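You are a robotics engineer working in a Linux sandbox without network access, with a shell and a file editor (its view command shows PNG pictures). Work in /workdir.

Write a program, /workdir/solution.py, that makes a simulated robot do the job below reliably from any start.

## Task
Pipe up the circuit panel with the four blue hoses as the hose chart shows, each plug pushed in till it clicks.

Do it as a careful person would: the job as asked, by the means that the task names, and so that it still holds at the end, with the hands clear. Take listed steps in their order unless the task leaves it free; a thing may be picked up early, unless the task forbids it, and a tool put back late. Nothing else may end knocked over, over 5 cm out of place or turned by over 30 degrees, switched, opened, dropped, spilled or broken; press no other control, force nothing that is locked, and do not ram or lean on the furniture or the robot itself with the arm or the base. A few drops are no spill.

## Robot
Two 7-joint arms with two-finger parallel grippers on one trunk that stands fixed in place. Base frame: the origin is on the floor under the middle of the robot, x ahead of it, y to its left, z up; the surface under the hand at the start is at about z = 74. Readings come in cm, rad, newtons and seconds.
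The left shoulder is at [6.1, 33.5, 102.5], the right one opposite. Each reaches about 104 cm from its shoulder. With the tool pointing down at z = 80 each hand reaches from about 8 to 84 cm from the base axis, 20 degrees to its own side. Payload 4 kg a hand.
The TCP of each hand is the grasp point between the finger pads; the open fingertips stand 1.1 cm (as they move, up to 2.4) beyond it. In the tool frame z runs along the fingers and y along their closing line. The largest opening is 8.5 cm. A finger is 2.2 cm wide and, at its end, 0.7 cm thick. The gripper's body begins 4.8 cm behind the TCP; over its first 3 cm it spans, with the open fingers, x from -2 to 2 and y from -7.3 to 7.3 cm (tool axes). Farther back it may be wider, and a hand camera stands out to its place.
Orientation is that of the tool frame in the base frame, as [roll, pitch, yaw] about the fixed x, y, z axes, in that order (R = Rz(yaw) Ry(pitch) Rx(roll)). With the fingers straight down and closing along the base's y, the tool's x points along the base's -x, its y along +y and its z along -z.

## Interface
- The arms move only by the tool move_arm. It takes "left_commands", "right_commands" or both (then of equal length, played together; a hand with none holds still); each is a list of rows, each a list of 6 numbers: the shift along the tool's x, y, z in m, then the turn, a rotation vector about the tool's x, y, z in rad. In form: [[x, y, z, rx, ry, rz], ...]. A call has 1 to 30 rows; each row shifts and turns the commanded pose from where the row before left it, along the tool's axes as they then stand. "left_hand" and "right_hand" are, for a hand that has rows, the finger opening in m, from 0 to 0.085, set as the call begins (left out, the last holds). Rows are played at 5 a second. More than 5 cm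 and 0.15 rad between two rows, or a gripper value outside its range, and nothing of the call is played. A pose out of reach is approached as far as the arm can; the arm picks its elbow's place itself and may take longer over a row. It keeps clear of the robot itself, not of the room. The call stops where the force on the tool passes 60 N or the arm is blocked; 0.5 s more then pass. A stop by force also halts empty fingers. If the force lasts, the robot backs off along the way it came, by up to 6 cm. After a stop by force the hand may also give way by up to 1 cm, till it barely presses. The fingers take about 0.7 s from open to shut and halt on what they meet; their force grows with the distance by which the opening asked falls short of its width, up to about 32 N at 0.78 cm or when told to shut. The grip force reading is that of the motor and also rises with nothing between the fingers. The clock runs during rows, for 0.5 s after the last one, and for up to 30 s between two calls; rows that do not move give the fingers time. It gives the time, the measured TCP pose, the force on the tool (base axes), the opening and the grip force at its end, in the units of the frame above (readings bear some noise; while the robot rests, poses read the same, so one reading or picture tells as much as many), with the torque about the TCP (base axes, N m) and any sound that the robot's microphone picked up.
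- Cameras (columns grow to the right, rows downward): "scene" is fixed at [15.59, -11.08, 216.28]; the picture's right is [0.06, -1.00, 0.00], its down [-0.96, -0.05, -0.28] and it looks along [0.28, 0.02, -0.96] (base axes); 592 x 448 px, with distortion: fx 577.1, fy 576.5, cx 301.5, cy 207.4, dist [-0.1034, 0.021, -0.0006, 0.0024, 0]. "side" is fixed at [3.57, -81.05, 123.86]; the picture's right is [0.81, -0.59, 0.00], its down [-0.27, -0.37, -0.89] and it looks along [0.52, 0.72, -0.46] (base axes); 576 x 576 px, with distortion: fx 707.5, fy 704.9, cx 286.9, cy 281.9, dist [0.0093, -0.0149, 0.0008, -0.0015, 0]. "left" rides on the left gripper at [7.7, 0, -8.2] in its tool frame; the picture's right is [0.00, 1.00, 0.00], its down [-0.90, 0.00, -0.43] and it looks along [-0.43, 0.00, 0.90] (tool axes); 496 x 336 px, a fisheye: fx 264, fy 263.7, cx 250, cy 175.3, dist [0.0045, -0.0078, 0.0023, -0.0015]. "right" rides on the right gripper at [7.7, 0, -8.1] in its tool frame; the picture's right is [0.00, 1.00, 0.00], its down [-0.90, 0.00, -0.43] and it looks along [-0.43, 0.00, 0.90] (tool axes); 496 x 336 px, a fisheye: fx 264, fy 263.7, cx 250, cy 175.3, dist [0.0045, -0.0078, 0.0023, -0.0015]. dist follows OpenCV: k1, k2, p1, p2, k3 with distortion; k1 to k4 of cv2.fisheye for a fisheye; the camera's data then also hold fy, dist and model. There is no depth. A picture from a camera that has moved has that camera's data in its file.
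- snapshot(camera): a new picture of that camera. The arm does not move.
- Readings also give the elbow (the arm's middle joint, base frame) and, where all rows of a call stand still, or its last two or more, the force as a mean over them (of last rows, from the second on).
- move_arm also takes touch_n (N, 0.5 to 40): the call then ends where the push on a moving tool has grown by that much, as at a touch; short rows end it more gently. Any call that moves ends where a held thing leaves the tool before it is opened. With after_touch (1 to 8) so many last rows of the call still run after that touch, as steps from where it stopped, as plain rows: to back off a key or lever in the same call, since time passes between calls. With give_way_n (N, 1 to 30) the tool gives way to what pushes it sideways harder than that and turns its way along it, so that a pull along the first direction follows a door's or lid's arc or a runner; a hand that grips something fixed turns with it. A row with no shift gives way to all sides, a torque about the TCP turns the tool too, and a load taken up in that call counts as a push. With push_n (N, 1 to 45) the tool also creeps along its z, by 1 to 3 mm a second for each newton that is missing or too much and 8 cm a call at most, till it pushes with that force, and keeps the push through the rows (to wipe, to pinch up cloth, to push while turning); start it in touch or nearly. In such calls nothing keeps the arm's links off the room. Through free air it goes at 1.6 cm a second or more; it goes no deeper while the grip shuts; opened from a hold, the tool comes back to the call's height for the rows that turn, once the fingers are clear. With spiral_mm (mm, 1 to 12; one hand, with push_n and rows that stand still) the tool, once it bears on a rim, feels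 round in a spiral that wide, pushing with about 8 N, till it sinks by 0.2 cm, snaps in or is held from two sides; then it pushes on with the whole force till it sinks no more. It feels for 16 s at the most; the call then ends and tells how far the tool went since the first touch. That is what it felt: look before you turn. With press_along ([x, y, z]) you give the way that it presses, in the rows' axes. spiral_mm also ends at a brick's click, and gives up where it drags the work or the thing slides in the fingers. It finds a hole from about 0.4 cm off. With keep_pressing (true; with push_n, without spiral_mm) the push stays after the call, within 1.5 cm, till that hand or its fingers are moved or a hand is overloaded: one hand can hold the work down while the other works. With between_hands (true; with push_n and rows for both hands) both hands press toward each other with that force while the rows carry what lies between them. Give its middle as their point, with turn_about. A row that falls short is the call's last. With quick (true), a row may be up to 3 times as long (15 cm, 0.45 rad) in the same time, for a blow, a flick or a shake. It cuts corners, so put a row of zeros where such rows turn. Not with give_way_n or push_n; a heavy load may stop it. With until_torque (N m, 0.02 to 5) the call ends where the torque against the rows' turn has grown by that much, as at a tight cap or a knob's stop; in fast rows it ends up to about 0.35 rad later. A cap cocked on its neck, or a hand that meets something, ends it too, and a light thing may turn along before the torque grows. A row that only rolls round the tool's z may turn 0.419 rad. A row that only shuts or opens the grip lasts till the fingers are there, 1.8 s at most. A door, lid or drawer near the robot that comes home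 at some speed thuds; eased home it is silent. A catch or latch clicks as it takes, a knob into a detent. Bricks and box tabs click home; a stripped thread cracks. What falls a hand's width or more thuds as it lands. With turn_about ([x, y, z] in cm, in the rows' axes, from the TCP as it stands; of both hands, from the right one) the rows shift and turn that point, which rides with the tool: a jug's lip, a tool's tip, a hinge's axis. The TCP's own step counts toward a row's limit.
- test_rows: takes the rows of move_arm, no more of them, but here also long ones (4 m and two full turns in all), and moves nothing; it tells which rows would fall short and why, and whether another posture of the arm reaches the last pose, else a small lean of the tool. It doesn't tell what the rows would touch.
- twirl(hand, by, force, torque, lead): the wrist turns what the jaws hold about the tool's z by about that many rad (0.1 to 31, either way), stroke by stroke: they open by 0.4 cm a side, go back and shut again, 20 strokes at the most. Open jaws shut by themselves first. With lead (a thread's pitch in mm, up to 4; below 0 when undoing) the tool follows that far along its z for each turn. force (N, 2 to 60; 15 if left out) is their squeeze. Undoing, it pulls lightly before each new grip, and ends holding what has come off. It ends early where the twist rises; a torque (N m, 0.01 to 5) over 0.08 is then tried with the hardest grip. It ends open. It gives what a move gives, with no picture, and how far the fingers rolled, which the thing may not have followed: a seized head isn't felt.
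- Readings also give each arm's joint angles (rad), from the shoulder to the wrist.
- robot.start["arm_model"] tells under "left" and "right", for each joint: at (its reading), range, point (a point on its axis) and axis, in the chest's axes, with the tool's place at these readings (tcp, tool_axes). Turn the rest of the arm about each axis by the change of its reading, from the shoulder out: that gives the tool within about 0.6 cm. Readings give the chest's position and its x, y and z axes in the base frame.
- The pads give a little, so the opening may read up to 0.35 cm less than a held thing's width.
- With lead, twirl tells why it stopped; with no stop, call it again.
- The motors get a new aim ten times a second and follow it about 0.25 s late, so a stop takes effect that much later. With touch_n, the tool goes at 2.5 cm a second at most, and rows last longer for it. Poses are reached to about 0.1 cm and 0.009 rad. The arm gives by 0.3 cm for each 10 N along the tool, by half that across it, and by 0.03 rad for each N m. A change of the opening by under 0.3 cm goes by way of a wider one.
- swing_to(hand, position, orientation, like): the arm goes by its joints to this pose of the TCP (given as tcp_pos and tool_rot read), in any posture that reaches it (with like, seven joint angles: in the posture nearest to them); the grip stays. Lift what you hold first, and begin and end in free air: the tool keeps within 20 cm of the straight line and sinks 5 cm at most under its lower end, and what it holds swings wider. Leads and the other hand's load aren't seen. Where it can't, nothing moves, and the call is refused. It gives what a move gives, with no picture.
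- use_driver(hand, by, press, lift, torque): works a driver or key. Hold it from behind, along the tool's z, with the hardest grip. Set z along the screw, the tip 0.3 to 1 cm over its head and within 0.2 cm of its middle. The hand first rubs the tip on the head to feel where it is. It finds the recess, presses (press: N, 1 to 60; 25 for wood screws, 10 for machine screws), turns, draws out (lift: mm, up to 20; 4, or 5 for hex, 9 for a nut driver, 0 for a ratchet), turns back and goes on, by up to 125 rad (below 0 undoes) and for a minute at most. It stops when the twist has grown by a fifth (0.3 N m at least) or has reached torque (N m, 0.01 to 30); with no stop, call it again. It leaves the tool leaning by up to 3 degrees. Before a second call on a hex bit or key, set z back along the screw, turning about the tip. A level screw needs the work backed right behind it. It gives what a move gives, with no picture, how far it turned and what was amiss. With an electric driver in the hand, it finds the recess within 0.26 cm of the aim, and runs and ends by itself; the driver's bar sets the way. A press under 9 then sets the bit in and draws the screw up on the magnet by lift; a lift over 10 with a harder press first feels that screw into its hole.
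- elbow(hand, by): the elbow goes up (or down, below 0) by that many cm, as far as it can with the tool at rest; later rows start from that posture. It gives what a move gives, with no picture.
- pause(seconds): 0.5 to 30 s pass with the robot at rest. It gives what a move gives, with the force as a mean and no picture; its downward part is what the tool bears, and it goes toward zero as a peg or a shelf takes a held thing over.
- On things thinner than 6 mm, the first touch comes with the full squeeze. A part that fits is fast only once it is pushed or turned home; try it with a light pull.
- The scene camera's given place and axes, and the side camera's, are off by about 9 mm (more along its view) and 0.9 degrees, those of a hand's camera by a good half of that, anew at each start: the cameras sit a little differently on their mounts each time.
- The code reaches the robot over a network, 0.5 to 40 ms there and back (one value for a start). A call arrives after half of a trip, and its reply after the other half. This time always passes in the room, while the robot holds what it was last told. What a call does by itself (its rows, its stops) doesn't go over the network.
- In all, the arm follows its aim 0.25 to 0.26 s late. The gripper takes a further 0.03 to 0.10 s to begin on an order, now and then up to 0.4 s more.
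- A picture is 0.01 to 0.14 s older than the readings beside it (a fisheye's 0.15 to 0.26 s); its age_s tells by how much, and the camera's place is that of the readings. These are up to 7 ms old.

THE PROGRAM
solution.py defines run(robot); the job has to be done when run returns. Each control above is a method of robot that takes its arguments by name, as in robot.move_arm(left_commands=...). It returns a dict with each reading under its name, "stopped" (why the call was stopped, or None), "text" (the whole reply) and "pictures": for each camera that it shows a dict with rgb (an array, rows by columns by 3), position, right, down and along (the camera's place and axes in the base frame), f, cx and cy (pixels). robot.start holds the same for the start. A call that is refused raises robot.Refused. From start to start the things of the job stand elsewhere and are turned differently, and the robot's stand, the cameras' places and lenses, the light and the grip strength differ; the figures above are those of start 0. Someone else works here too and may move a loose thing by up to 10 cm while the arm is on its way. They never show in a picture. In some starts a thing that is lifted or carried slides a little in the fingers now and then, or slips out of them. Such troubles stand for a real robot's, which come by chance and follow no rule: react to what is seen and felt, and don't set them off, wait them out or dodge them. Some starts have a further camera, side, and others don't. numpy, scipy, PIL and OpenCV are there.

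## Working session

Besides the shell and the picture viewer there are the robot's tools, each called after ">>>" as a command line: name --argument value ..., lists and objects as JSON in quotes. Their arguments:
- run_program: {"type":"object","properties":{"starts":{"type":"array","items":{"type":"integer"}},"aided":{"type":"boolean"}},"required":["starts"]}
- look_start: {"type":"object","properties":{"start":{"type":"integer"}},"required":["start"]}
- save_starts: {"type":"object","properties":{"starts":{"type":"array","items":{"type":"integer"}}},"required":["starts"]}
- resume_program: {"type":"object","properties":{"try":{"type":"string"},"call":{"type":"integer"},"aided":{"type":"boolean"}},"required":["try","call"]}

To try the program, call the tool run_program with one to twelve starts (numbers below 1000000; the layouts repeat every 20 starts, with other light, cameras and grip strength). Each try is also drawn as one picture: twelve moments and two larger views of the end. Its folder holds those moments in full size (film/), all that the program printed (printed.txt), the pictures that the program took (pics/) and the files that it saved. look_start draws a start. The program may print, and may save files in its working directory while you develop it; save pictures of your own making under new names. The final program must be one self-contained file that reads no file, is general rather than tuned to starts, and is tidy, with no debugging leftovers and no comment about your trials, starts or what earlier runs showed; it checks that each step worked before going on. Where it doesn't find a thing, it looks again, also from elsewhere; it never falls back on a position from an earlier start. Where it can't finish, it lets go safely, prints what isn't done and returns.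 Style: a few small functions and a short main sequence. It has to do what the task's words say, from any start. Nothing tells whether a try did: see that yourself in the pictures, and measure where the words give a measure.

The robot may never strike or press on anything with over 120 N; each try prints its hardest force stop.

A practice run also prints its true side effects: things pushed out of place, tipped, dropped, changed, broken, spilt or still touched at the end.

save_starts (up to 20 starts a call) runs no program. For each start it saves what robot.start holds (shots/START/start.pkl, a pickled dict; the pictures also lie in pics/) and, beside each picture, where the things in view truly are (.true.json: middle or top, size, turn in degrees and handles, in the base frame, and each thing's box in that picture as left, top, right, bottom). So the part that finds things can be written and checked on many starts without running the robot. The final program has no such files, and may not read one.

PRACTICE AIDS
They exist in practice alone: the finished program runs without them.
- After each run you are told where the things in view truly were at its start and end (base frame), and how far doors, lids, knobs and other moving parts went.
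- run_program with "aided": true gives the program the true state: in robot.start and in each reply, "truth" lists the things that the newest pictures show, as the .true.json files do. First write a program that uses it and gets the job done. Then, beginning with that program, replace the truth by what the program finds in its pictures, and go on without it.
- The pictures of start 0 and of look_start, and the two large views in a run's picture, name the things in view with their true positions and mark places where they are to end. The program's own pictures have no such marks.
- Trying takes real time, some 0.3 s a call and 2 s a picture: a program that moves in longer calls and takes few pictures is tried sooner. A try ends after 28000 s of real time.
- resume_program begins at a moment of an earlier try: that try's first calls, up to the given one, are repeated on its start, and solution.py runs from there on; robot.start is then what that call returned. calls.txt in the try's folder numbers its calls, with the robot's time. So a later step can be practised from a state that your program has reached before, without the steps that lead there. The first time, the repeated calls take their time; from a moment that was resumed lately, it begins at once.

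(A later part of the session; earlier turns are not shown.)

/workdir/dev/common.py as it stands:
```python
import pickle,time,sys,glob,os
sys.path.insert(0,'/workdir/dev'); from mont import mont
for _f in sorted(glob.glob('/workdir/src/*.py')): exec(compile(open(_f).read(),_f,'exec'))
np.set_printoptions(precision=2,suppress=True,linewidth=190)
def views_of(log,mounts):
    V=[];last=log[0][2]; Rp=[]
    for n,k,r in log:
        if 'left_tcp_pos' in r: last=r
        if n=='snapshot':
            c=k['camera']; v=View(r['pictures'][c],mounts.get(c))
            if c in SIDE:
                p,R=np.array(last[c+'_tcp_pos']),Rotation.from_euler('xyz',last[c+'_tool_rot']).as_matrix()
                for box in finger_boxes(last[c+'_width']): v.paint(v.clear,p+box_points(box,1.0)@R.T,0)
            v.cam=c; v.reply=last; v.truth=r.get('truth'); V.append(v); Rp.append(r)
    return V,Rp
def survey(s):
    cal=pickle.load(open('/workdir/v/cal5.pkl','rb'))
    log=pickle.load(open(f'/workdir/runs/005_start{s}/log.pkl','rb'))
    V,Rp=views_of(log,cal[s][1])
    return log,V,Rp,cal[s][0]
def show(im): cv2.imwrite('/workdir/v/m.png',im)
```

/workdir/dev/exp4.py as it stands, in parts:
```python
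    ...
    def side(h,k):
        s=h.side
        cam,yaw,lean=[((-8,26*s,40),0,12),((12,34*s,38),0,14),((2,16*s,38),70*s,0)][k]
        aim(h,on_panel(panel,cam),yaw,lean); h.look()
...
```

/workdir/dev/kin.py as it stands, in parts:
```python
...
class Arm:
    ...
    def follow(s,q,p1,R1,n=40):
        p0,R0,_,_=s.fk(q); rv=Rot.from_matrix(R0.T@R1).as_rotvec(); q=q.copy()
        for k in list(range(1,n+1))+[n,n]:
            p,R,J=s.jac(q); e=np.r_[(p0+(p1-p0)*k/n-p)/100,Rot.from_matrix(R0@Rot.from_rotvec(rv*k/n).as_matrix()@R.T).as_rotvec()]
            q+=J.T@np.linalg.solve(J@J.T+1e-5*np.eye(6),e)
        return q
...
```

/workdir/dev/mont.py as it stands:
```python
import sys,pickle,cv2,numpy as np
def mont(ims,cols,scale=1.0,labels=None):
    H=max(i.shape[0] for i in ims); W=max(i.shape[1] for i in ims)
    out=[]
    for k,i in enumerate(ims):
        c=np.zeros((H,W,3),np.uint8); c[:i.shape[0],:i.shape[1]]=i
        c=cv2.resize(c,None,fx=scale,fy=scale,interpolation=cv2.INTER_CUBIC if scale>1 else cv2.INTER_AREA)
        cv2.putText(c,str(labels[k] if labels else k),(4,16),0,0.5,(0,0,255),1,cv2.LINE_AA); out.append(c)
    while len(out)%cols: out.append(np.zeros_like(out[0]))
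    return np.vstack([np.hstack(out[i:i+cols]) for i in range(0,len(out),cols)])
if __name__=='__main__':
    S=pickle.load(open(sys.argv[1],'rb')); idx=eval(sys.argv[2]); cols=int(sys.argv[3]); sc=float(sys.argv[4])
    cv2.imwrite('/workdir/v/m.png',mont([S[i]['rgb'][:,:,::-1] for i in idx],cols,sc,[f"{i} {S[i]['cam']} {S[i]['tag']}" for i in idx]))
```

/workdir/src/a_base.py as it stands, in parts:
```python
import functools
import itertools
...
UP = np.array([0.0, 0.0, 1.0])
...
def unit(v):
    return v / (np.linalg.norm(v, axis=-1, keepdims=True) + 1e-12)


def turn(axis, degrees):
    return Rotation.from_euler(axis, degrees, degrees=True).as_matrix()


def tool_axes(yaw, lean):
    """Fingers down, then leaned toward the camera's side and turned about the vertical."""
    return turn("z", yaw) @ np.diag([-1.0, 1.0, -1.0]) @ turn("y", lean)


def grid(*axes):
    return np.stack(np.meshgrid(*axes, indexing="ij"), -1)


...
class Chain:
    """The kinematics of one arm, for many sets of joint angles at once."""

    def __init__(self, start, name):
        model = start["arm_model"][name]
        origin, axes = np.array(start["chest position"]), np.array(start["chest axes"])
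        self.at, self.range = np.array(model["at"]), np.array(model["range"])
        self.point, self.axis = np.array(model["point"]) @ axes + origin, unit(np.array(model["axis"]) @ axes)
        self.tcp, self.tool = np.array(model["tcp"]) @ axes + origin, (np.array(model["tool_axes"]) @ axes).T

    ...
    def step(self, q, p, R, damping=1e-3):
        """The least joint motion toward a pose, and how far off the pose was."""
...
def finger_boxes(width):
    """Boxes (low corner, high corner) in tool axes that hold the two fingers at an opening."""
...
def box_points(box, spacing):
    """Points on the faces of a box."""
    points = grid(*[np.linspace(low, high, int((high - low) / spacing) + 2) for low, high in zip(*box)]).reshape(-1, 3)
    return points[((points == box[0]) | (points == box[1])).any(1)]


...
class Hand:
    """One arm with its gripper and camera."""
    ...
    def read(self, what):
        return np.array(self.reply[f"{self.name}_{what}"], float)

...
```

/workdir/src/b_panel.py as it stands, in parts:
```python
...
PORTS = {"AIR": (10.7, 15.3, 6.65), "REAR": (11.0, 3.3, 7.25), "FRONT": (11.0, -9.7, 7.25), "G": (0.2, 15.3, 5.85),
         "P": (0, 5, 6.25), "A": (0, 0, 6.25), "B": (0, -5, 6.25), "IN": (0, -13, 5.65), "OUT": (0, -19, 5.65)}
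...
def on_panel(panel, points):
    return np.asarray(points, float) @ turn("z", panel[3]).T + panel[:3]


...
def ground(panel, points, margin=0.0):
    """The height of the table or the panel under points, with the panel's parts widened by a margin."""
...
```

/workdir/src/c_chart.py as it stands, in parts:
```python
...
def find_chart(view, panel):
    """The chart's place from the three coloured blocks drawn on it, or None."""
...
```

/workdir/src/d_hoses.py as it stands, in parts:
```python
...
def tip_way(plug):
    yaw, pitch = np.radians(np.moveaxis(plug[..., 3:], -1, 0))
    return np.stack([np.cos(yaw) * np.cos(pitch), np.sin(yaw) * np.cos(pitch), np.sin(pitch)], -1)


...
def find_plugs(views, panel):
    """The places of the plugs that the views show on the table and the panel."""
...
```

```bash
cd /workdir && python - <<'EOF'
import pickle
S=pickle.load(open('runs/003_start0/shots.pkl','rb'))
print([(i,d['cam'],d['tag']) for i,d in enumerate(S)])
idx=[i for i,d in enumerate(S) if d['cam']=='right'][-9:]
import os; os.system(f'python dev/mont.py runs/003_start0/shots.pkl "{idx}" 3 1.25')
EOF
```

```text
[(0, 'right', 'above'), (1, 'right', 'shut'), (2, 'right', 'lifted'), (3, 'right', 'turned'), (4, 'side', ''), (5, 'right', 'over'), (6, 'side', ''), (7, 'right', 'down3'), (8, 'right', 'down6'), (9, 'right', 'end'), (10, 'side', ''), (11, 'right', 'off'), (12, 'side', '')]
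```

View /workdir/v/m.png

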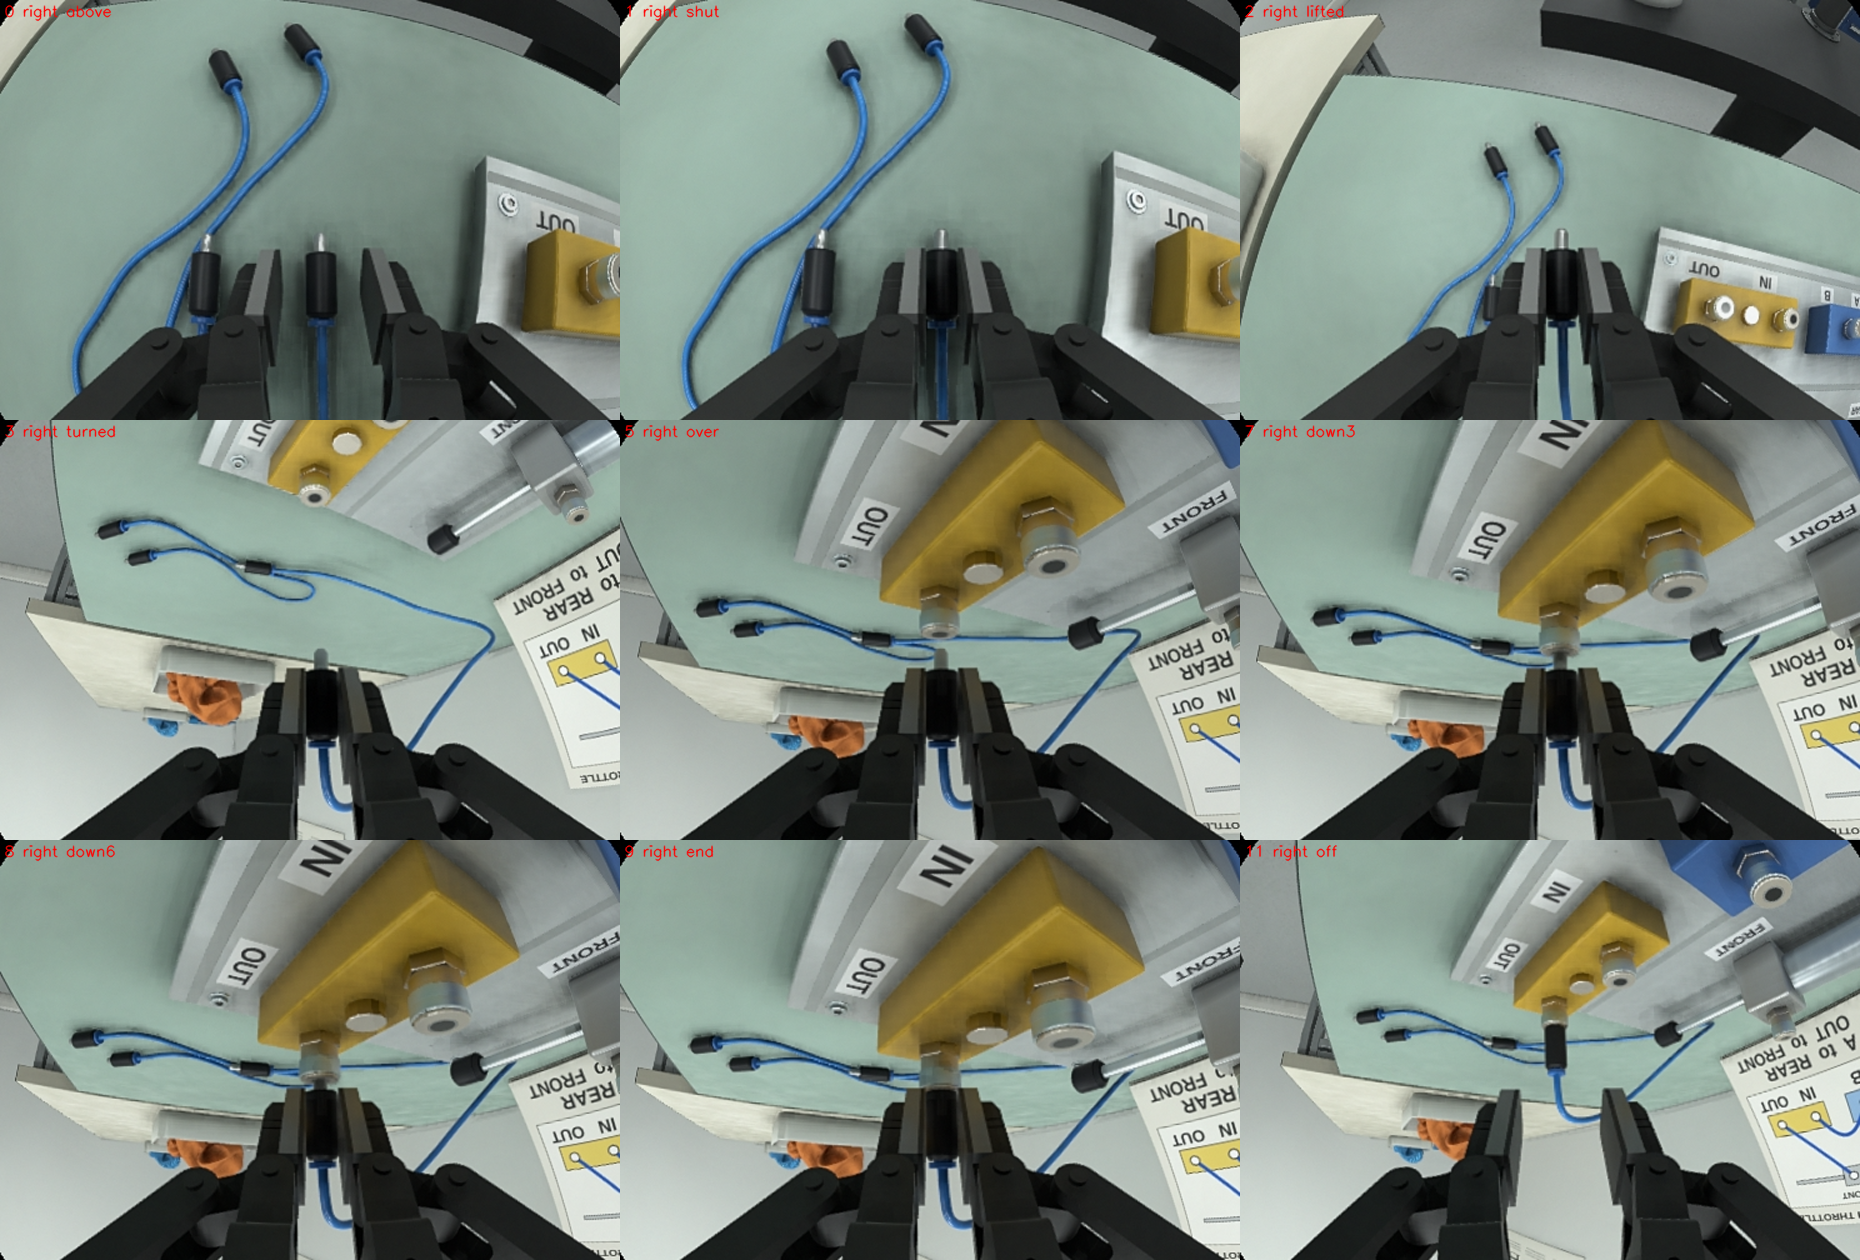

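```bash
cd /workdir && cat > src/e_plan.py <<'EOF'


# ---------------------------------------------------------------- planning
# A plug is taken with the fingers slanted over its hose, so that it stands upright when they slant the other way.

BODY_BOXES = np.array([[(-2, -7, -9), (2, 7, -5)], [(-3.8, -4.3, -14), (3.8, 4.3, -7.5)], [(-4.7, -4.7, -36), (4.7, 4.7, -14)],
                       [(0, -5, -19), (9, 5, -14.5)], [(6.5, -1.6, -11.6), (10.3, 1.6, -7.6)], [(-6, -1.6, -12), (-3.8, 1.6, -9)]])
OPENING, CARRY_HEIGHT, CELL = 2.8, 19.0, 0.25
FINGERTIPS = np.concatenate([box_points(box, 0.4) for width in (1.3, OPENING) for box in finger_boxes(width)[[0, 4]]])
HAND_FINE, HAND_COARSE = (np.concatenate([box_points(box, spacing) for box in (*finger_boxes(OPENING)[[1, 2, 3, 5, 6, 7]], *BODY_BOXES)])
                          for spacing in (1.0, 3.0))


class Obstacles:
    """Height maps of what the hand must not touch, of a berth around that, and of the hoses."""

    def __init__(self, panel, chart, plugs, courses):
        cells = grid(np.arange(0, 120, CELL), np.arange(-90, 90, CELL), [0])[:, :, 0]
        back, left, _ = np.moveaxis((cells - [*chart[:2], 0]) @ turn("z", chart[2]), -1, 0)
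        stand = (np.abs(left) < 22) * (back < 21) * np.clip((back + 1) / np.tan(CHART_LEAN), 0, 28)
        hard = np.maximum(ground(panel, cells), panel[2] + np.maximum(stand, 17 * (cells[..., 0] < 16))).astype(np.float32)
        self.hoses = np.zeros_like(hard)
        for plug in plugs:
            self.raise_to(hard, plug[:3] + np.linspace(-PLUG_TAIL, 1.3, 12)[:, None] * tip_way(plug), PLUG_RADIUS)
        for course in courses:
            self.raise_to(self.hoses, np.linspace(course[:-1], course[1:], 4).reshape(-1, 3), 0.3)
        self.hard, self.berth = cv2.dilate(hard, np.ones((3, 3))), cv2.dilate(hard, np.ones((13, 13))) + 1

    @staticmethod
    def raise_to(heights, points, radius):
        for x, y, z in points[np.argsort(points[:, 2])]:
            spot = np.zeros((9, 9), np.float32)
            cv2.circle(spot, (4, 4), round(radius / CELL - 0.2), z + radius, -1)
            window = heights[max(round(x / CELL) - 4, 0):, max(round((y + 90) / CELL) - 4, 0):][:9, :9]
            np.maximum(window, spot[:len(window), :window.shape[1]], out=window)

    @staticmethod
    def depth(heights, points):
        """How far each point lies under a height map."""
        i, j = (np.clip(np.rint((points[..., k] + 90 * k) / CELL).astype(int), 0, heights.shape[k] - 1) for k in (0, 1))
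        return heights[i, j] - points[..., 2]

    def cost(self, p, R, but=None):
        """What speaks against the hand in a pose; `but` is a place that the fingertips may come up to."""
        tips, body = p + FINGERTIPS @ R.T, p + HAND_FINE @ R.T
        if but is not None:
            tips = tips[np.abs(tips - but)[:, :2].max(1) > 1.2]
        if self.depth(self.hard, tips).max() > 0 or self.depth(self.hard, body).max() > -0.2:
            return np.inf
        return (0.6 * np.clip(self.depth(self.berth, body).max(), 0, 2) + 3 * np.clip(self.depth(self.hoses, tips).max(), 0, 1)
                + 0.5 * np.clip(self.depth(self.hoses, body).max() + 0.5, 0, 4))

    def clear(self, p, R):
        """Whether the hand keeps a good way off in each of many poses."""
        points = p[..., None, :] + np.concatenate([HAND_COARSE, FINGERTIPS[::40]]) @ np.swapaxes(R, -1, -2)
        return self.depth(self.berth, points).max(-1) < 0


class Grip:
    """How a plug sits in the fingers: their slant against it, and its middle in tool axes."""

    def __init__(self, slant):
        self.slant = slant
        self.corner = np.array([-1.1, 0, 2.36])
        self.middle = self.corner + np.array([-0.2, 0, 0.55]) @ tool_axes(0, slant) if slant else np.array([0, 0, 2.0])
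        self.tip_way = np.array([-1.0, 0, 0]) @ tool_axes(0, slant)

    def pose(self, plug):
        """The tool's pose with the plug at this place; standing upright, its yaw is opposite to the tool's."""
        R = tool_axes(plug[3] - 180, self.slant + plug[4])
        return plug[:3] - R @ self.middle, R


def backed(pose, back, up):
    p, R = pose
    return p - back * R[:, 2] + up * UP, R


def carry_path(grip, start, goal, height):
    """Poses that lift a plug, turn it on the way and bring it over its goal."""
    places = [start + [0, 0, 6, 0, 0]] + [start + share * (goal - start) for share in (0.25, 0.5, 0.75, 1)]
    for place in places[1:]:
        place[2] = height
    return [grip.pose(place) for place in places]


def between(poses, count):
    """Positions and axes at even steps from each pose to the next."""
    shares = np.arange(1, count + 1)[:, None] / count
    pieces = [(p0 + shares * (p1 - p0), R0 @ Rotation.from_rotvec(shares * Rotation.from_matrix(R0.T @ R1).as_rotvec()).as_matrix())
              for (p0, R0), (p1, R1) in zip(poses, poses[1:])]
    return tuple(np.concatenate(part) for part in zip(*pieces))


def arm_costs(hand, postures, paths):
    """For each path and each posture to begin it in: how hard the arm finds it to follow."""
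    p, R = (np.repeat(np.array(part), len(postures), 0) for part in zip(*paths))
    q, margin = np.tile(postures, (len(paths), 1)), np.inf
    for k in range(p.shape[1]):
        q = hand.chain.step(hand.chain.step(q, p[:, k], R[:, k])[0], p[:, k], R[:, k])
        q, error = q
        margin = np.minimum(margin, np.where(error < 0.05, hand.chain.margin(q), 0))
    cost = np.where(margin > 0.12, 4 * np.maximum(0.45 - margin, 0), np.inf).reshape(len(paths), -1)
    return cost + 0.15 * np.abs(postures - hand.read("joint angles")).max(1)


Plan = collections.namedtuple("Plan", "cost plug goal grip posture")


def plan_move(hand, obstacles, panel, plug, goals, slants):
    """The best way to take a plug to one of the goals, each given with a cost of its own."""
    best = Plan(np.inf, plug, None, None, None)
    for slant, dislike in slants.items():
        grip = Grip(slant)
        take = grip.pose(plug)
        stage = backed(take, 5, 20)
        take_cost = dislike + obstacles.cost(*take)
        postures = hand.chain.postures(*stage, hand.read("joint angles")) if take_cost < best.cost else []
        options = []
        for goal, cost in goals if len(postures) else []:
            goal = np.r_[goal[:3], plug[3] + (goal[3] - plug[3] + 180) % 360 - 180, goal[4]]
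            put, carry = grip.pose(goal), carry_path(grip, plug, goal, panel[2] + CARRY_HEIGHT)
            cost += take_cost + obstacles.cost(*put, but=goal[:3])
            if cost < best.cost and obstacles.clear(*between([stage, backed(take, 5, 8), *carry], 3)).all():
                options.append((cost, goal, between([stage, take, *carry, put, backed(put, 6, 0), backed(put, 9, 12)], 3)))
        if options:
            costs = arm_costs(hand, postures, [path for _, _, path in options]) + [[cost] for cost, _, _ in options]
            i, j = np.unravel_index(costs.argmin(), costs.shape)
            best = min(best, Plan(costs[i, j], plug, options[i][1], grip, postures[j]), key=lambda plan: plan.cost)
    return best


def seat(panel, port, yaw=0):
    """The place of a plug that is home in a port."""
    return np.r_[on_panel(panel, PORTS[port]) + SEATED * UP, yaw, -90]


def port_goals(panel, port, plug, other_end):
    """A port's seat turned every way; the hand should lean away from the side where the hose will lie."""
    place = seat(panel, port)[:3]
    x, y, _ = unit(unit(plug[:3] - place) + unit(other_end[:3] - place))
    return [(seat(panel, port, yaw + 180), 1 - np.cos(np.radians(yaw) - np.arctan2(y, x))) for yaw in range(0, 360, 15)]
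EOF
sed -i 's/^import functools/import collections\nimport functools/' src/a_base.py
cat > dev/t11.py <<'EOF'
exec(open('/workdir/dev/common.py').read())
class Fake: pass
for s in (1,9,10,15,16):
    log,V,Rp,panel=survey(s); rob=Fake(); rob.start=log[0][2]
    chart=find_chart(V[6],panel)
    for name,idx,ports in (('left',(7,8),('AIR','P','A','REAR')),('right',(14,15),('OUT','FRONT','B','IN'))):
        hand=Hand(rob,name); hand.reply=V[idx[1]].reply
        P=find_plugs([V[i] for i in idx],panel)
        for k,port in enumerate(ports):
            t0=time.time()
            ob=Obstacles(panel,chart,[p for j,p in enumerate(P) if j!=k],[]); t1=time.time()
            pl=plan_move(hand,ob,panel,P[k],port_goals(panel,port,P[k],P[k]),{45:0,55:0.2,35:0.4})
            print(s,name,port,P[k],round(pl.cost,2),*(() if pl.goal is None else ('psi',(pl.goal[3]+360)%360-180,pl.grip.slant,pl.posture)),round(t1-t0,2),round(time.time()-t1,1))
EOF
python dev/t11.py
```

```text
1 left AIR [ 34.72  21.93  74.63 209.37   0.  ] 1.97 psi 45.0 45 [-0.32  0.67 -0.48  1.44 -0.17  1.73  2.49] 0.03 0.2
1 left P [ 33.88  26.3   74.63 184.42   0.  ] 1.88 psi 45.0 45 [-0.2   0.74 -0.53  1.33  0.06  1.89  2.71] 0.03 0.1
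1 left A [ 45.06  33.23  74.63 146.36   0.  ] 4.87 psi -135.0 35 [ 0.42  0.74  0.46  1.13  0.03  1.85 -2.54] 0.03 0.1
1 left REAR [ 42.34  28.91  74.63 150.24   0.  ] 3.81 psi -120.0 35 [ 0.49  0.7   0.45  1.19 -0.03  1.86 -2.67] 0.03 0.1
1 right OUT [ 30.64 -30.88  74.63 157.26   0.  ] 2.05 psi -60.0 45 [-0.7   0.77 -0.95  1.51  0.13  1.79  2.42] 0.02 0.1
1 right FRONT [ 29.15 -35.58  74.63 158.05   0.  ] 2.01 psi -45.0 45 [-0.79  0.77 -0.96  1.53  0.19  1.83  2.51] 0.02 0.2
1 right B [ 41.76 -46.06  74.63 203.38   0.  ] 3.73 psi 135.0 45 [ 0.1   0.81  0.31  1.09  0.21  1.93 -2.53] 0.02 0.1
1 right IN [ 44.4  -50.12  74.63 211.27   0.  ] 3.69 psi 105.0 45 [ 0.28  0.92  0.83  1.05  0.02  1.85 -2.14] 0.02 0.2
9 left AIR [ 35.49  41.62  74.64 191.74   0.  ] 3.69 psi 75.0 35 [-0.76  0.78 -0.99  1.36  0.39  1.9   2.68] 0.03 0.1
9 left P [ 37.12  51.86  74.64 161.13   0.  ] 3.46 psi -105.0 45 [ 0.12  0.78  0.61  1.25  0.12  1.81 -2.35] 0.02 0.2
9 left A [ 37.42  55.22  74.64 164.84   0.  ] inf 0.03 0.0
9 left REAR [ 34.6   45.69  74.64 195.66   0.  ] 2.69 psi 60.0 35 [-0.86  0.79 -0.98  1.34  0.41  1.91  2.73] 0.02 0.1
9 right OUT [ 30.76 -17.68  74.64 214.1    0.  ] 2.8 psi -45.0 35 [ 0.14  0.65 -0.74  1.43  0.25  1.82  2.81] 0.02 0.1
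9 right FRONT [ 33.46 -21.63  74.64 213.51   0.  ] 3.41 psi 105.0 35 [ 1.02  0.69  0.99  1.45 -0.24  1.82 -2.55] 0.02 0.1
9 right B [ 41.41 -20.71  74.64 149.58   0.  ] 1.51 psi -30.0 45 [-0.24  0.81 -0.47  1.17 -0.17  1.84  2.42] 0.02 0.1
9 right IN [ 43.9  -16.63  74.64 150.46   0.  ] 1.37 psi -45.0 45 [-0.15  0.88 -0.48  1.03 -0.18  1.88  2.34] 0.02 0.1
10 left AIR [ 27.07  35.    74.61 173.8    0.  ] 2.19 psi 75.0 45 [-0.48  0.67 -0.83  1.6   0.27  1.85  2.8 ] 0.02 0.2
10 left P [ 26.57  30.26  74.61 172.88   0.  ] 2.68 psi 60.0 45 [-0.56  0.96 -1.37  1.6   0.38  1.94  2.29] 0.02 0.1
10 left A [ 33.    44.18  74.61 196.43   0.  ] 4.36 psi -135.0 45 [-0.14  0.71  0.38  1.31 -0.08  1.94 -2.89] 0.02 0.1
10 left REAR [ 31.65  48.76  74.61 197.16   0.  ] 3.99 psi -120.0 45 [-0.22  0.72  0.4   1.28 -0.03  1.93 -2.81] 0.02 0.1
10 right OUT [ 26.91 -22.7   74.61 212.92   0.  ] 2.18 psi -60.0 45 [ 0.08  0.7  -0.75  1.52  0.24  1.87  2.8 ] 0.02 0.1
10 right FRONT [ 24.32 -18.69  74.61 212.24   0.  ] 2.41 psi -45.0 45 [ 0.15  0.7  -0.78  1.52  0.18  1.85  2.69] 0.02 0.1
10 right B [ 32.69 -34.86  74.61 146.99   0.  ] 2.13 psi -45.00000000000006 45 [-0.57  0.65 -0.41  1.45 -0.06  1.81  2.71] 0.03 0.1
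10 right IN [ 30.11 -38.89  74.61 147.48   0.  ] 2.08 psi -45.0 45 [-0.65  0.63 -0.4   1.49 -0.01  1.82  2.81] 0.02 0.1
15 left AIR [ 36.96  25.21  74.68 178.96   0.  ] 3.78 psi 15.0 35 [-0.39  0.89 -1.2   1.32  0.4   1.91  2.37] 0.02 0.1
15 left P [ 37.09  29.99  74.68 179.74   0.  ] 2.4 psi 30.0 35 [-0.35  0.71 -0.77  1.34  0.24  1.84  2.72] 0.02 0.1
15 left A [ 37.4   36.47  74.68 215.72   0.  ] 1.78 psi 30.0 45 [-0.64  0.79 -0.58  1.25  0.01  1.89  2.57] 0.02 0.1
15 left REAR [ 34.62  40.38  74.68 215.25   0.  ] 1.83 psi 45.0 45 [-0.72  0.76 -0.57  1.3   0.05  1.9   2.67] 0.02 0.1
15 right OUT [ 38.55 -28.28  74.68 191.35   0.  ] inf 0.02 0.0
15 right FRONT [ 39.5  -32.99  74.68 191.     0.  ] 3.28 psi -60.0 35 [-0.31  0.76 -0.77  1.25  0.37  1.92  2.89] 0.02 0.1
15 right B [ 33.83 -39.77  74.68 212.91   0.  ] 3.32 psi 105.0 45 [ 0.75  0.79  1.09  1.52 -0.07  1.72 -2.18] 0.02 0.2
15 right IN [ 36.48 -43.75  74.68 213.45   0.  ] 3.36 psi 105.0 45 [ 0.51  0.72  0.79  1.44  0.08  1.71 -2.29] 0.02 0.3
16 left AIR [ 32.43  29.04  74.68 178.02   0.  ] 2.16 psi 60.0 45 [-0.29  0.76 -0.71  1.38  0.18  1.91  2.71] 0.03 0.1
16 left P [ 32.33  24.26  74.68 177.79   0.  ] 1.9 psi 45.0 45 [-0.21  0.78 -0.75  1.36  0.14  1.9   2.61] 0.02 0.1
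16 left A [ 42.63  32.41  74.68 182.28   0.  ] 2.83 psi 45.0 35 [-0.21  0.76 -0.43  1.11  0.16  1.93  2.91] 0.02 0.1
16 left REAR [ 42.45  37.2   74.68 183.19   0.  ] 4.57 psi -120.0 35 [ 0.14  0.74  0.48  1.13 -0.17  1.94 -2.88] 0.02 0.1
16 right OUT [ 30.48 -23.6   74.68 209.09   0.  ] 3.45 psi 105.0 45 [ 0.84  0.7   0.71  1.44 -0.14  1.89 -2.71] 0.03 0.1
16 right FRONT [ 32.74 -27.81  74.68 208.17   0.  ] 3.52 psi -60.0 35 [-0.19  0.64 -0.87  1.51  0.36  1.82  2.89] 0.02 0.1
16 right B [ 40.93 -41.59  74.68 205.16   0.  ] 3.7 psi 135.0 45 [ 0.18  0.78  0.28  1.15  0.18  1.93 -2.6 ] 0.02 0.2
16 right IN [ 43.02 -45.9   74.68 206.14   0.  ] 3.72 psi 105.0 35 [ 0.2   0.7   0.53  1.21  0.07  1.76 -2.39] 0.03 0.2
```

```bash
cd /workdir && python - <<'EOF'
s=open('src/e_plan.py').read()
s=s.replace('''def carry_path(grip, start, goal, height):
    """Poses that lift a plug, turn it on the way and bring it over its goal."""
    places = [start + [0, 0, 6, 0, 0]] + [start + share * (goal - start) for share in (0.25, 0.5, 0.75, 1)]
    for place in places[1:]:
        place[2] = height
    return [grip.pose(place) for place in places]
''','''def approach_path(grip, plug):
    """A pose high over a plug, one from which the camera checks it, and the one that takes it."""
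    take = grip.pose(plug)
    return [(take[0] + 22 * UP, tool_axes(plug[3] - 180, 15)), backed(take, 5, 5), take]


def carry_path(grip, start, goal, height):
    """Poses that lift a plug, turn it on the way and bring it over its goal."""
    places = [start + [0, 0, 6, 0, 0]] + [start + share * (goal - start) for share in (0.25, 0.5, 0.75, 1)]
    for place in places[1:]:
        place[2] = height
    return [grip.pose(place) for place in places]
''')
s=s.replace('''        take = grip.pose(plug)
        stage = backed(take, 5, 20)
''','''        stage, check, take = approach_path(grip, plug)
''')
s=s.replace("between([stage, backed(take, 5, 8), *carry], 3)","between([stage, check, *carry], 3)")
s=s.replace("between([stage, take, *carry,","between([stage, check, take, *carry,")
s=s.replace('''        q = hand.chain.step(hand.chain.step(q, p[:, k], R[:, k])[0], p[:, k], R[:, k])
        q, error = q
''','''        for _ in range(2):
            q, error = hand.chain.step(q, p[:, k], R[:, k])
''')
s=s.replace("4 * np.maximum(0.45 - margin, 0)","5 * np.maximum(0.3 - margin, 0)").replace("margin > 0.12","margin > 0.08")
open('src/e_plan.py','w').write(s)
EOF
python dev/t11.py
```

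```text
1 left AIR [ 34.72  21.93  74.63 209.37   0.  ] 1.7 psi 60.0 45 [-0.25  0.28 -0.54  1.82 -0.05  1.26  2.36] 0.03 0.2
1 left P [ 33.88  26.3   74.63 184.42   0.  ] 1.29 psi 45.0 45 [-0.32  0.29 -0.61  1.82  0.07  1.33  2.75] 0.03 0.1
1 left A [ 45.06  33.23  74.63 146.36   0.  ] 2.63 psi 30.0 35 [-0.6   0.82 -1.36  1.51  0.75  1.71  2.94] 0.03 0.3
1 left REAR [ 42.34  28.91  74.63 150.24   0.  ] 2.26 psi 45.0 45 [-0.48  0.66 -1.14  1.57  0.56  1.57  2.92] 0.03 0.2
1 right OUT [ 30.64 -30.88  74.63 157.26   0.  ] 1.87 psi -60.0 45 [-0.75  0.22 -0.83  1.93  0.05  1.29  2.64] 0.03 0.2
1 right FRONT [ 29.15 -35.58  74.63 158.05   0.  ] 1.62 psi -60.0 45 [-0.92  0.2  -0.85  1.96  0.07  1.3   2.79] 0.02 0.2
1 right B [ 41.76 -46.06  74.63 203.38   0.  ] 3.19 psi 135.0 45 [-0.09  0.4   0.17  1.59  0.1   1.36 -2.5 ] 0.02 0.2
1 right IN [ 44.4  -50.12  74.63 211.27   0.  ] 3.32 psi 135.0 45 [-0.33  0.46 -0.1   1.49  0.23  1.38 -2.42] 0.03 0.2
9 left AIR [ 35.49  41.62  74.64 191.74   0.  ] 1.79 psi 75.0 45 [-0.85  0.39 -0.8   1.74  0.24  1.39  2.91] 0.02 0.2
9 left P [ 37.12  51.86  74.64 161.13   0.  ] 3.34 psi -105.0 45 [ 0.36  0.53  1.14  1.69 -0.25  1.35 -1.99] 0.02 0.2
9 left A [ 37.42  55.22  74.64 164.84   0.  ] inf 0.02 0.0
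9 left REAR [ 34.6   45.69  74.64 195.66   0.  ] 1.5 psi 60.0 45 [-1.15  0.55 -1.15  1.72  0.43  1.47  2.75] 0.02 0.2
9 right OUT [ 30.76 -17.68  74.64 214.1    0.  ] 1.8 psi -60.0 45 [-0.04  0.35 -0.79  1.79  0.21  1.37  2.91] 0.02 0.2
9 right FRONT [ 33.46 -21.63  74.64 213.51   0.  ] 2.45 psi -45.0 45 [-0.43  0.82 -1.59  1.77  0.66  1.65  2.43] 0.02 0.2
9 right B [ 41.41 -20.71  74.64 149.58   0.  ] 1.28 psi -30.0 45 [-0.18  0.43 -0.51  1.62  0.01  1.32  2.3 ] 0.02 0.2
9 right IN [ 43.9  -16.63  74.64 150.46   0.  ] 0.97 psi -45.0 45 [-0.08  0.5  -0.51  1.5   0.03  1.36  2.21] 0.02 0.1
10 left AIR [ 27.07  35.    74.61 173.8    0.  ] 1.87 psi 60.0 45 [-1.09  0.8  -1.81  2.01  0.58  1.6   2.3 ] 0.03 0.2
10 left P [ 26.57  30.26  74.61 172.88   0.  ] 2.18 psi 60.0 45 [-0.95  0.74 -1.78  2.01  0.53  1.54  2.22] 0.02 0.1
10 left A [ 33.    44.18  74.61 196.43   0.  ] 1.9 psi 60.0 45 [-1.25  0.71 -1.48  1.78  0.57  1.56  2.48] 0.03 0.2
10 left REAR [ 31.65  48.76  74.61 197.16   0.  ] 1.79 psi 60.0 45 [-1.36  0.72 -1.47  1.76  0.6   1.58  2.6 ] 0.02 0.2
10 right OUT [ 26.91 -22.7   74.61 212.92   0.  ] 2.05 psi -60.0 45 [-0.55  0.68 -1.65  1.95  0.53  1.52  2.41] 0.03 0.2
10 right FRONT [ 24.32 -18.69  74.61 212.24   0.  ] 2.08 psi -45.0 45 [-0.1   0.2  -0.85  1.96  0.11  1.31  2.9 ] 0.03 0.1
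10 right B [ 32.69 -34.86  74.61 146.99   0.  ] 1.51 psi -45.00000000000006 55 [-0.61  0.23 -0.49  1.88 -0.01  1.29  2.69] 0.02 0.2
10 right IN [ 30.11 -38.89  74.61 147.48   0.  ] 1.5 psi -45.0 45 [-0.99  0.23 -0.79  1.92  0.07  1.3   2.74] 0.03 0.2
15 left AIR [ 36.96  25.21  74.68 178.96   0.  ] 1.88 psi 60.0 45 [-0.4   0.43 -0.84  1.71  0.22  1.39  2.66] 0.02 0.1
15 left P [ 37.09  29.99  74.68 179.74   0.  ] 1.19 psi 45.0 45 [-0.52  0.41 -0.82  1.72  0.23  1.39  2.77] 0.02 0.2
15 left A [ 37.4   36.47  74.68 215.72   0.  ] 1.23 psi 45.0 45 [-0.57  0.32 -0.46  1.75  0.02  1.33  2.63] 0.02 0.2
15 left REAR [ 34.62  40.38  74.68 215.25   0.  ] 1.44 psi 45.0 45 [-0.87  0.33 -0.69  1.79  0.1   1.34  2.67] 0.02 0.2
15 right OUT [ 38.55 -28.28  74.68 191.35   0.  ] inf 0.02 0.0
15 right FRONT [ 39.5  -32.99  74.68 191.     0.  ] 1.85 psi -60.0 45 [-0.68  0.61 -1.16  1.65  0.48  1.51  2.76] 0.02 0.2
15 right B [ 33.83 -39.77  74.68 212.91   0.  ] 2.19 psi -60.0 45 [-0.96  0.94 -1.79  1.86  0.8   1.81  2.73] 0.03 0.2
15 right IN [ 36.48 -43.75  74.68 213.45   0.  ] 3.22 psi 120.0 45 [ 0.39  0.29  0.7   1.82  0.02  1.27 -2.26] 0.02 0.3
16 left AIR [ 32.43  29.04  74.68 178.02   0.  ] 1.69 psi 60.0 45 [-0.49  0.28 -0.76  1.86  0.14  1.34  2.85] 0.02 0.2
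16 left P [ 32.33  24.26  74.68 177.79   0.  ] 1.42 psi 45.0 45 [-0.37  0.31 -0.79  1.84  0.12  1.33  2.71] 0.02 0.2
16 left A [ 42.63  32.41  74.68 182.28   0.  ] 1.53 psi 45.0 45 [-0.44  0.51 -0.69  1.55  0.25  1.45  2.82] 0.02 0.2
16 left REAR [ 42.45  37.2   74.68 183.19   0.  ] 1.88 psi 60.0 45 [-0.53  0.5  -0.66  1.55  0.26  1.46  2.92] 0.02 0.2
16 right OUT [ 30.48 -23.6   74.68 209.09   0.  ] 3.09 psi 105.0 45 [ 0.98  0.21  0.7   1.91 -0.08  1.33 -2.88] 0.02 0.2
16 right FRONT [ 32.74 -27.81  74.68 208.17   0.  ] 3.19 psi -60.0 35 [-0.65  0.49 -1.3   1.86  0.42  1.44  2.84] 0.02 0.1
16 right B [ 40.93 -41.59  74.68 205.16   0.  ] 3.17 psi 135.0 45 [ 0.2   0.38  0.43  1.66  0.01  1.35 -2.48] 0.02 0.3
16 right IN [ 43.02 -45.9   74.68 206.14   0.  ] 3.21 psi 135.0 45 [-0.08  0.42  0.17  1.56  0.1   1.37 -2.47] 0.03 0.3
```

```bash
cd /workdir && python - <<'EOF'
s=open('src/e_plan.py').read()
s=s.replace("OPENING, CARRY_HEIGHT, CELL = 2.8,","OPENING, CARRY_HEIGHT, CELL = 2.4,")
open('src/e_plan.py','w').write(s)
EOF
cat > dev/t12.py <<'EOF'
exec(open('/workdir/dev/common.py').read())
class Fake: pass
log,V,Rp,panel=survey(1); rob=Fake(); rob.start=log[0][2]
# reachable hose directions on the canonical branch, by place
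for name in ('left','right'):
    hand=Hand(rob,name); s=hand.side
    for x,y in ((28,20),(28,45),(42,25),(42,45),(50,40)):
        row=[]
        for d in range(-120,121,20):
            plug=np.array([x,y*s,74.65,180-d*s,0]); grip=Grip(45)
            st,ch,tk=approach_path(grip,plug)
            Q=hand.chain.postures(*st,hand.read('joint angles'))
            best=(np.inf,0)
            if len(Q):
                paths=[];psis=np.arange(15,136,30)*s
                for psi in psis:
                    goal=np.array([42,0,81.5,plug[3]+(psi+180-plug[3]+180)%360-180,-90]); put=grip.pose(goal)
                    paths.append(between([st,ch,tk,*carry_path(grip,plug,goal,93),put],3))
                c=arm_costs(hand,Q,paths)-0.15*np.abs(Q-hand.read('joint angles')).max(1)
                ok=psis[np.isfinite(c.min(1))]*s
                row.append(f'{d}:'+(f'{ok.min()}-{ok.max()}({c.min():.1f})' if len(ok) else 'x'))
        print(name,x,y,' '.join(row))
EOF
python dev/t12.py
```

```text
left 28 20 -120:x -100:x -80:15-45(0.8) -60:15-75(0.0) -40:15-75(0.0) -20:15-75(0.0) 0:15-75(0.0) 20:15-75(0.0) 40:15-75(0.1) 60:15-75(0.3) 80:75-75(0.9) 100:x 120:75-75(0.4)
left 28 45 -120:15-45(0.2) -100:15-45(0.0) -80:15-45(0.0) -60:15-45(0.0) -40:15-45(0.0) -20:15-45(0.6) 0:15-75(0.1) 20:15-45(0.7) 40:x 60:x 80:x 100:x 120:x
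left 42 25 -120:x -100:15-75(0.0) -80:15-75(0.0) -60:15-75(0.0) -40:15-75(0.0) -20:15-75(0.0) 0:15-75(0.3) 20:15-75(0.7) 40:x 60:x 80:x 100:x 120:75-75(0.0)
left 42 45 -120:15-75(0.0) -100:15-75(0.0) -80:15-75(0.0) -60:15-75(0.0) -40:15-75(0.2) -20:15-75(0.7) 0:x 20:x 40:x 60:x 80:x 100:x 120:x
left 50 40 -120:15-75(0.0) -100:15-75(0.0) -80:15-75(0.0) -60:15-75(0.0) -40:15-75(1.0) -20:x 0:x 20:x 40:x 60:x 80:x 100:x 120:x
right 28 20 -120:x -100:x -80:15-45(0.8) -60:15-75(0.0) -40:15-75(0.0) -20:15-75(0.0) 0:15-75(0.0) 20:15-75(0.0) 40:15-75(0.1) 60:15-75(0.3) 80:75-75(0.8) 100:x 120:75-75(0.4)
right 28 45 -120:15-45(0.2) -100:15-45(0.0) -80:15-45(0.0) -60:15-45(0.0) -40:15-45(0.0) -20:15-45(0.6) 0:15-75(0.1) 20:15-45(0.7) 40:x 60:x 80:x 100:x 120:x
right 42 25 -120:x -100:15-75(0.0) -80:15-75(0.0) -60:15-75(0.0) -40:15-75(0.0) -20:15-75(0.0) 0:15-75(0.3) 20:15-75(0.7) 40:x 60:x 80:x 100:x 120:75-75(0.0)
right 42 45 -120:15-75(0.0) -100:15-75(0.0) -80:15-75(0.0) -60:15-75(0.0) -40:15-75(0.2) -20:15-75(0.7) 0:x 20:x 40:x 60:x 80:x 100:x 120:x
right 50 40 -120:15-75(0.0) -100:15-75(0.0) -80:15-75(0.0) -60:15-75(0.0) -40:15-75(1.0) -20:x 0:x 20:x 40:x 60:x 80:x 100:x 120:x
```

```bash
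cd /workdir && python - <<'EOF'
s=open('src/e_plan.py').read()
a=s.index('class Grip:'); b=s.index('def backed')
s=s[:a]+'''class Grip:
    """How a plug sits in the fingers: their slant against it, and whether the camera is on the hose's side."""

    def __init__(self, slant, flipped):
        self.slant, self.flip = slant, turn("z", 180 * flipped)
        from_corner = np.array([1.36 - 2.2 * np.cos(np.radians(slant)), 0, 0.55]) @ tool_axes(0, slant)
        self.middle = self.flip @ (from_corner + [-1.1, 0, 2.36] if slant else np.array([0, 0, 1.95]))
        self.tip_way = -self.axes(180, 0)[0]

    def axes(self, yaw, pitch):
        return tool_axes(yaw - 180, self.slant + pitch) @ self.flip

    def pose(self, plug):
        """The tool's pose with the plug at this place; standing upright, its yaw points to the hand."""
        R = self.axes(*plug[3:])
        return plug[:3] - R @ self.middle, R


SLANTED = {Grip(45, False): 0, Grip(55, False): 0.2, Grip(35, False): 0.4,
           Grip(38, True): 0, Grip(30, True): 0.4}  # with how much each is disliked
UPRIGHT = {Grip(0, False): 0, Grip(0, True): 0}


'''+s[b:]
s=s.replace("tool_axes(plug[3] - 180, 15)), backed","grip.axes(plug[3], min(0, 15 - grip.slant))), backed")
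s=s.replace("def plan_move(hand, obstacles, panel, plug, goals, slants):","def plan_move(hand, obstacles, panel, plug, goals, grips):")
s=s.replace('''    for slant, dislike in slants.items():
        grip = Grip(slant)
''','''    for grip, dislike in grips.items():
''')
s=s.replace("0.15 * np.abs(postures - hand.read","0.08 * np.abs(postures - hand.read")
open('src/e_plan.py','w').write(s)
s=open('dev/t11.py').read()
s=s.replace("{45:0,55:0.2,35:0.4}","SLANTED").replace("pl.grip.slant,","pl.grip.slant,'flip' if pl.grip.flip[0,0]<0 else '',")
open('dev/t11.py','w').write(s)
EOF
python dev/t11.py
```

```text
1 left AIR [ 34.72  21.93  74.63 209.37   0.  ] 1.7 psi 60.0 45  [-0.25  0.28 -0.54  1.82 -0.05  1.26  2.36] 0.03 0.4
1 left P [ 33.88  26.3   74.63 184.42   0.  ] 1.29 psi 45.0 45  [-0.32  0.29 -0.61  1.82  0.07  1.33  2.75] 0.03 0.3
1 left A [ 45.06  33.23  74.63 146.36   0.  ] 1.15 psi 45.0 38 flip [ 0.58  0.5   0.75  1.55 -0.16  1.42  0.76] 0.03 0.4
1 left REAR [ 42.34  28.91  74.63 150.24   0.  ] 1.32 psi 45.0 38 flip [ 0.86  0.55  1.06  1.62 -0.31  1.46  0.77] 0.03 0.4
1 right OUT [ 30.64 -30.88  74.63 157.26   0.  ] 1.45 psi -90.0 38 flip [ 0.79  0.18  0.98  1.98 -0.21  1.33 -0.12] 0.03 0.3
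1 right FRONT [ 29.15 -35.58  74.63 158.05   0.  ] 1.22 psi -60.0 45  [-0.92  0.2  -0.85  1.96  0.07  1.3   2.79] 0.03 0.3
1 right B [ 41.76 -46.06  74.63 203.38   0.  ] 1.02 psi -75.0 38 flip [ 0.34  0.48  0.83  1.61 -0.15  1.37  0.92] 0.03 0.4
1 right IN [ 44.4  -50.12  74.63 211.27   0.  ] 0.96 psi -75.0 38 flip [ 0.36  0.62  1.07  1.52 -0.3   1.4   1.25] 0.03 0.3
9 left AIR [ 35.49  41.62  74.64 191.74   0.  ] 1.21 psi 90.0 38 flip [ 0.45  0.38  0.99  1.79 -0.23  1.4   0.41] 0.03 0.3
9 left P [ 37.12  51.86  74.64 161.13   0.  ] 1.04 psi 75.0 38 flip [ 0.37  0.53  1.16  1.7  -0.26  1.35  1.17] 0.03 0.4
9 left A [ 37.42  55.22  74.64 164.84   0.  ] inf 0.03 0.0
9 left REAR [ 34.6   45.69  74.64 195.66   0.  ] 1.27 psi 75.0 38 flip [ 0.34  0.41  1.02  1.77 -0.24  1.4   0.48] 0.04 0.3
9 right OUT [ 30.76 -17.68  74.64 214.1    0.  ] 1.78 psi -60.0 45  [-0.04  0.35 -0.79  1.79  0.21  1.37  2.91] 0.03 0.3
9 right FRONT [ 33.46 -21.63  74.64 213.51   0.  ] 1.66 psi -45.0 38 flip [ 1.21  0.37  1.05  1.82 -0.22  1.38  0.5 ] 0.03 0.4
9 right B [ 41.41 -20.71  74.64 149.58   0.  ] 1.29 psi -30.0 45  [-0.18  0.43 -0.51  1.62  0.01  1.32  2.3 ] 0.03 0.3
9 right IN [ 43.9  -16.63  74.64 150.46   0.  ] 0.96 psi -45.0 45  [-0.08  0.5  -0.51  1.5   0.03  1.36  2.21] 0.03 0.2
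10 left AIR [ 27.07  35.    74.61 173.8    0.  ] 1.34 psi 90.0 38 flip [0.73 0.07 0.83 2.05 0.   1.3  0.21] 0.03 0.3
10 left P [ 26.57  30.26  74.61 172.88   0.  ] 2.07 psi 75.0 30 flip [ 0.84  0.05  0.76  2.06 -0.02  1.3   0.06] 0.02 0.2
10 left A [ 33.    44.18  74.61 196.43   0.  ] 1.2 psi 60.0 38 flip [ 0.56  0.49  1.35  1.84 -0.35  1.44  0.62] 0.02 0.3
10 left REAR [ 31.65  48.76  74.61 197.16   0.  ] 1.22 psi 60.0 38 flip [ 0.05  0.3   0.71  1.81 -0.11  1.35  0.4 ] 0.02 0.3
10 right OUT [ 26.91 -22.7   74.61 212.92   0.  ] 1.92 psi -60.0 30 flip [ 0.99  0.12  0.57  2.   -0.02  1.31  0.16] 0.03 0.3
10 right FRONT [ 24.32 -18.69  74.61 212.24   0.  ] 2.06 psi -45.0 45  [-0.1   0.2  -0.85  1.96  0.11  1.31  2.9 ] 0.03 0.1
10 right B [ 32.69 -34.86  74.61 146.99   0.  ] 1.35 psi -45.00000000000006 38 flip [ 0.67  0.26  1.07  1.93 -0.28  1.36 -0.06] 0.03 0.3
10 right IN [ 30.11 -38.89  74.61 147.48   0.  ] 1.13 psi -60.0 38 flip [ 0.28  0.16  0.71  1.96 -0.14  1.32 -0.08] 0.02 0.3
15 left AIR [ 36.96  25.21  74.68 178.96   0.  ] 1.48 psi 75.0 38 flip [ 0.57  0.32  0.5   1.74 -0.17  1.38  0.  ] 0.03 0.3
15 left P [ 37.09  29.99  74.68 179.74   0.  ] 1.2 psi 60.0 38 flip [ 0.72  0.37  0.88  1.77 -0.24  1.4   0.24] 0.02 0.3
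15 left A [ 37.4   36.47  74.68 215.72   0.  ] 1.23 psi 45.0 45  [-0.57  0.32 -0.46  1.75  0.02  1.33  2.63] 0.02 0.3
15 left REAR [ 34.62  40.38  74.68 215.25   0.  ] 1.42 psi 45.0 45  [-0.87  0.33 -0.69  1.79  0.1   1.34  2.67] 0.03 0.3
15 right OUT [ 38.55 -28.28  74.68 191.35   0.  ] inf 0.03 0.0
15 right FRONT [ 39.5  -32.99  74.68 191.     0.  ] 1.33 psi -60.0 38 flip [ 0.81  0.52  1.17  1.71 -0.34  1.46  0.64] 0.03 0.3
15 right B [ 33.83 -39.77  74.68 212.91   0.  ] 1.2 psi -60.0 38 flip [ 0.85  0.31  1.16  1.91 -0.08  1.27  0.92] 0.03 0.4
15 right IN [ 36.48 -43.75  74.68 213.45   0.  ] 1.07 psi -60.0 38 flip [ 0.67  0.4   1.14  1.83 -0.14  1.28  1.09] 0.03 0.5
16 left AIR [ 32.43  29.04  74.68 178.02   0.  ] 1.5 psi 75.0 38 flip [ 0.52  0.2   0.48  1.89 -0.09  1.33  0.04] 0.03 0.3
16 left P [ 32.33  24.26  74.68 177.79   0.  ] 1.41 psi 60.0 38 flip [ 0.9   0.25  0.81  1.88 -0.2   1.36  0.03] 0.03 0.3
16 left A [ 42.63  32.41  74.68 182.28   0.  ] 1.24 psi 45.0 38 flip [ 0.58  0.51  0.89  1.59 -0.32  1.49  0.33] 0.03 0.3
16 left REAR [ 42.45  37.2   74.68 183.19   0.  ] 1.34 psi 45.0 38 flip [ 0.48  0.51  0.91  1.59 -0.31  1.48  0.42] 0.03 0.3
16 right OUT [ 30.48 -23.6   74.68 209.09   0.  ] 2.7 psi 105.0 45  [ 0.98  0.21  0.7   1.91 -0.08  1.33 -2.88] 0.03 0.2
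16 right FRONT [ 32.74 -27.81  74.68 208.17   0.  ] 3.02 psi 105.0 35  [ 0.73  0.21  0.57  1.89 -0.03  1.32 -2.8 ] 0.03 0.1
16 right B [ 40.93 -41.59  74.68 205.16   0.  ] 1.07 psi -60.0 38 flip [ 0.45  0.43  0.81  1.67 -0.13  1.36  0.82] 0.03 0.4
16 right IN [ 43.02 -45.9   74.68 206.14   0.  ] 0.93 psi -60.0 38 flip [ 0.33  0.5   0.82  1.58 -0.15  1.38  0.95] 0.03 0.5
```

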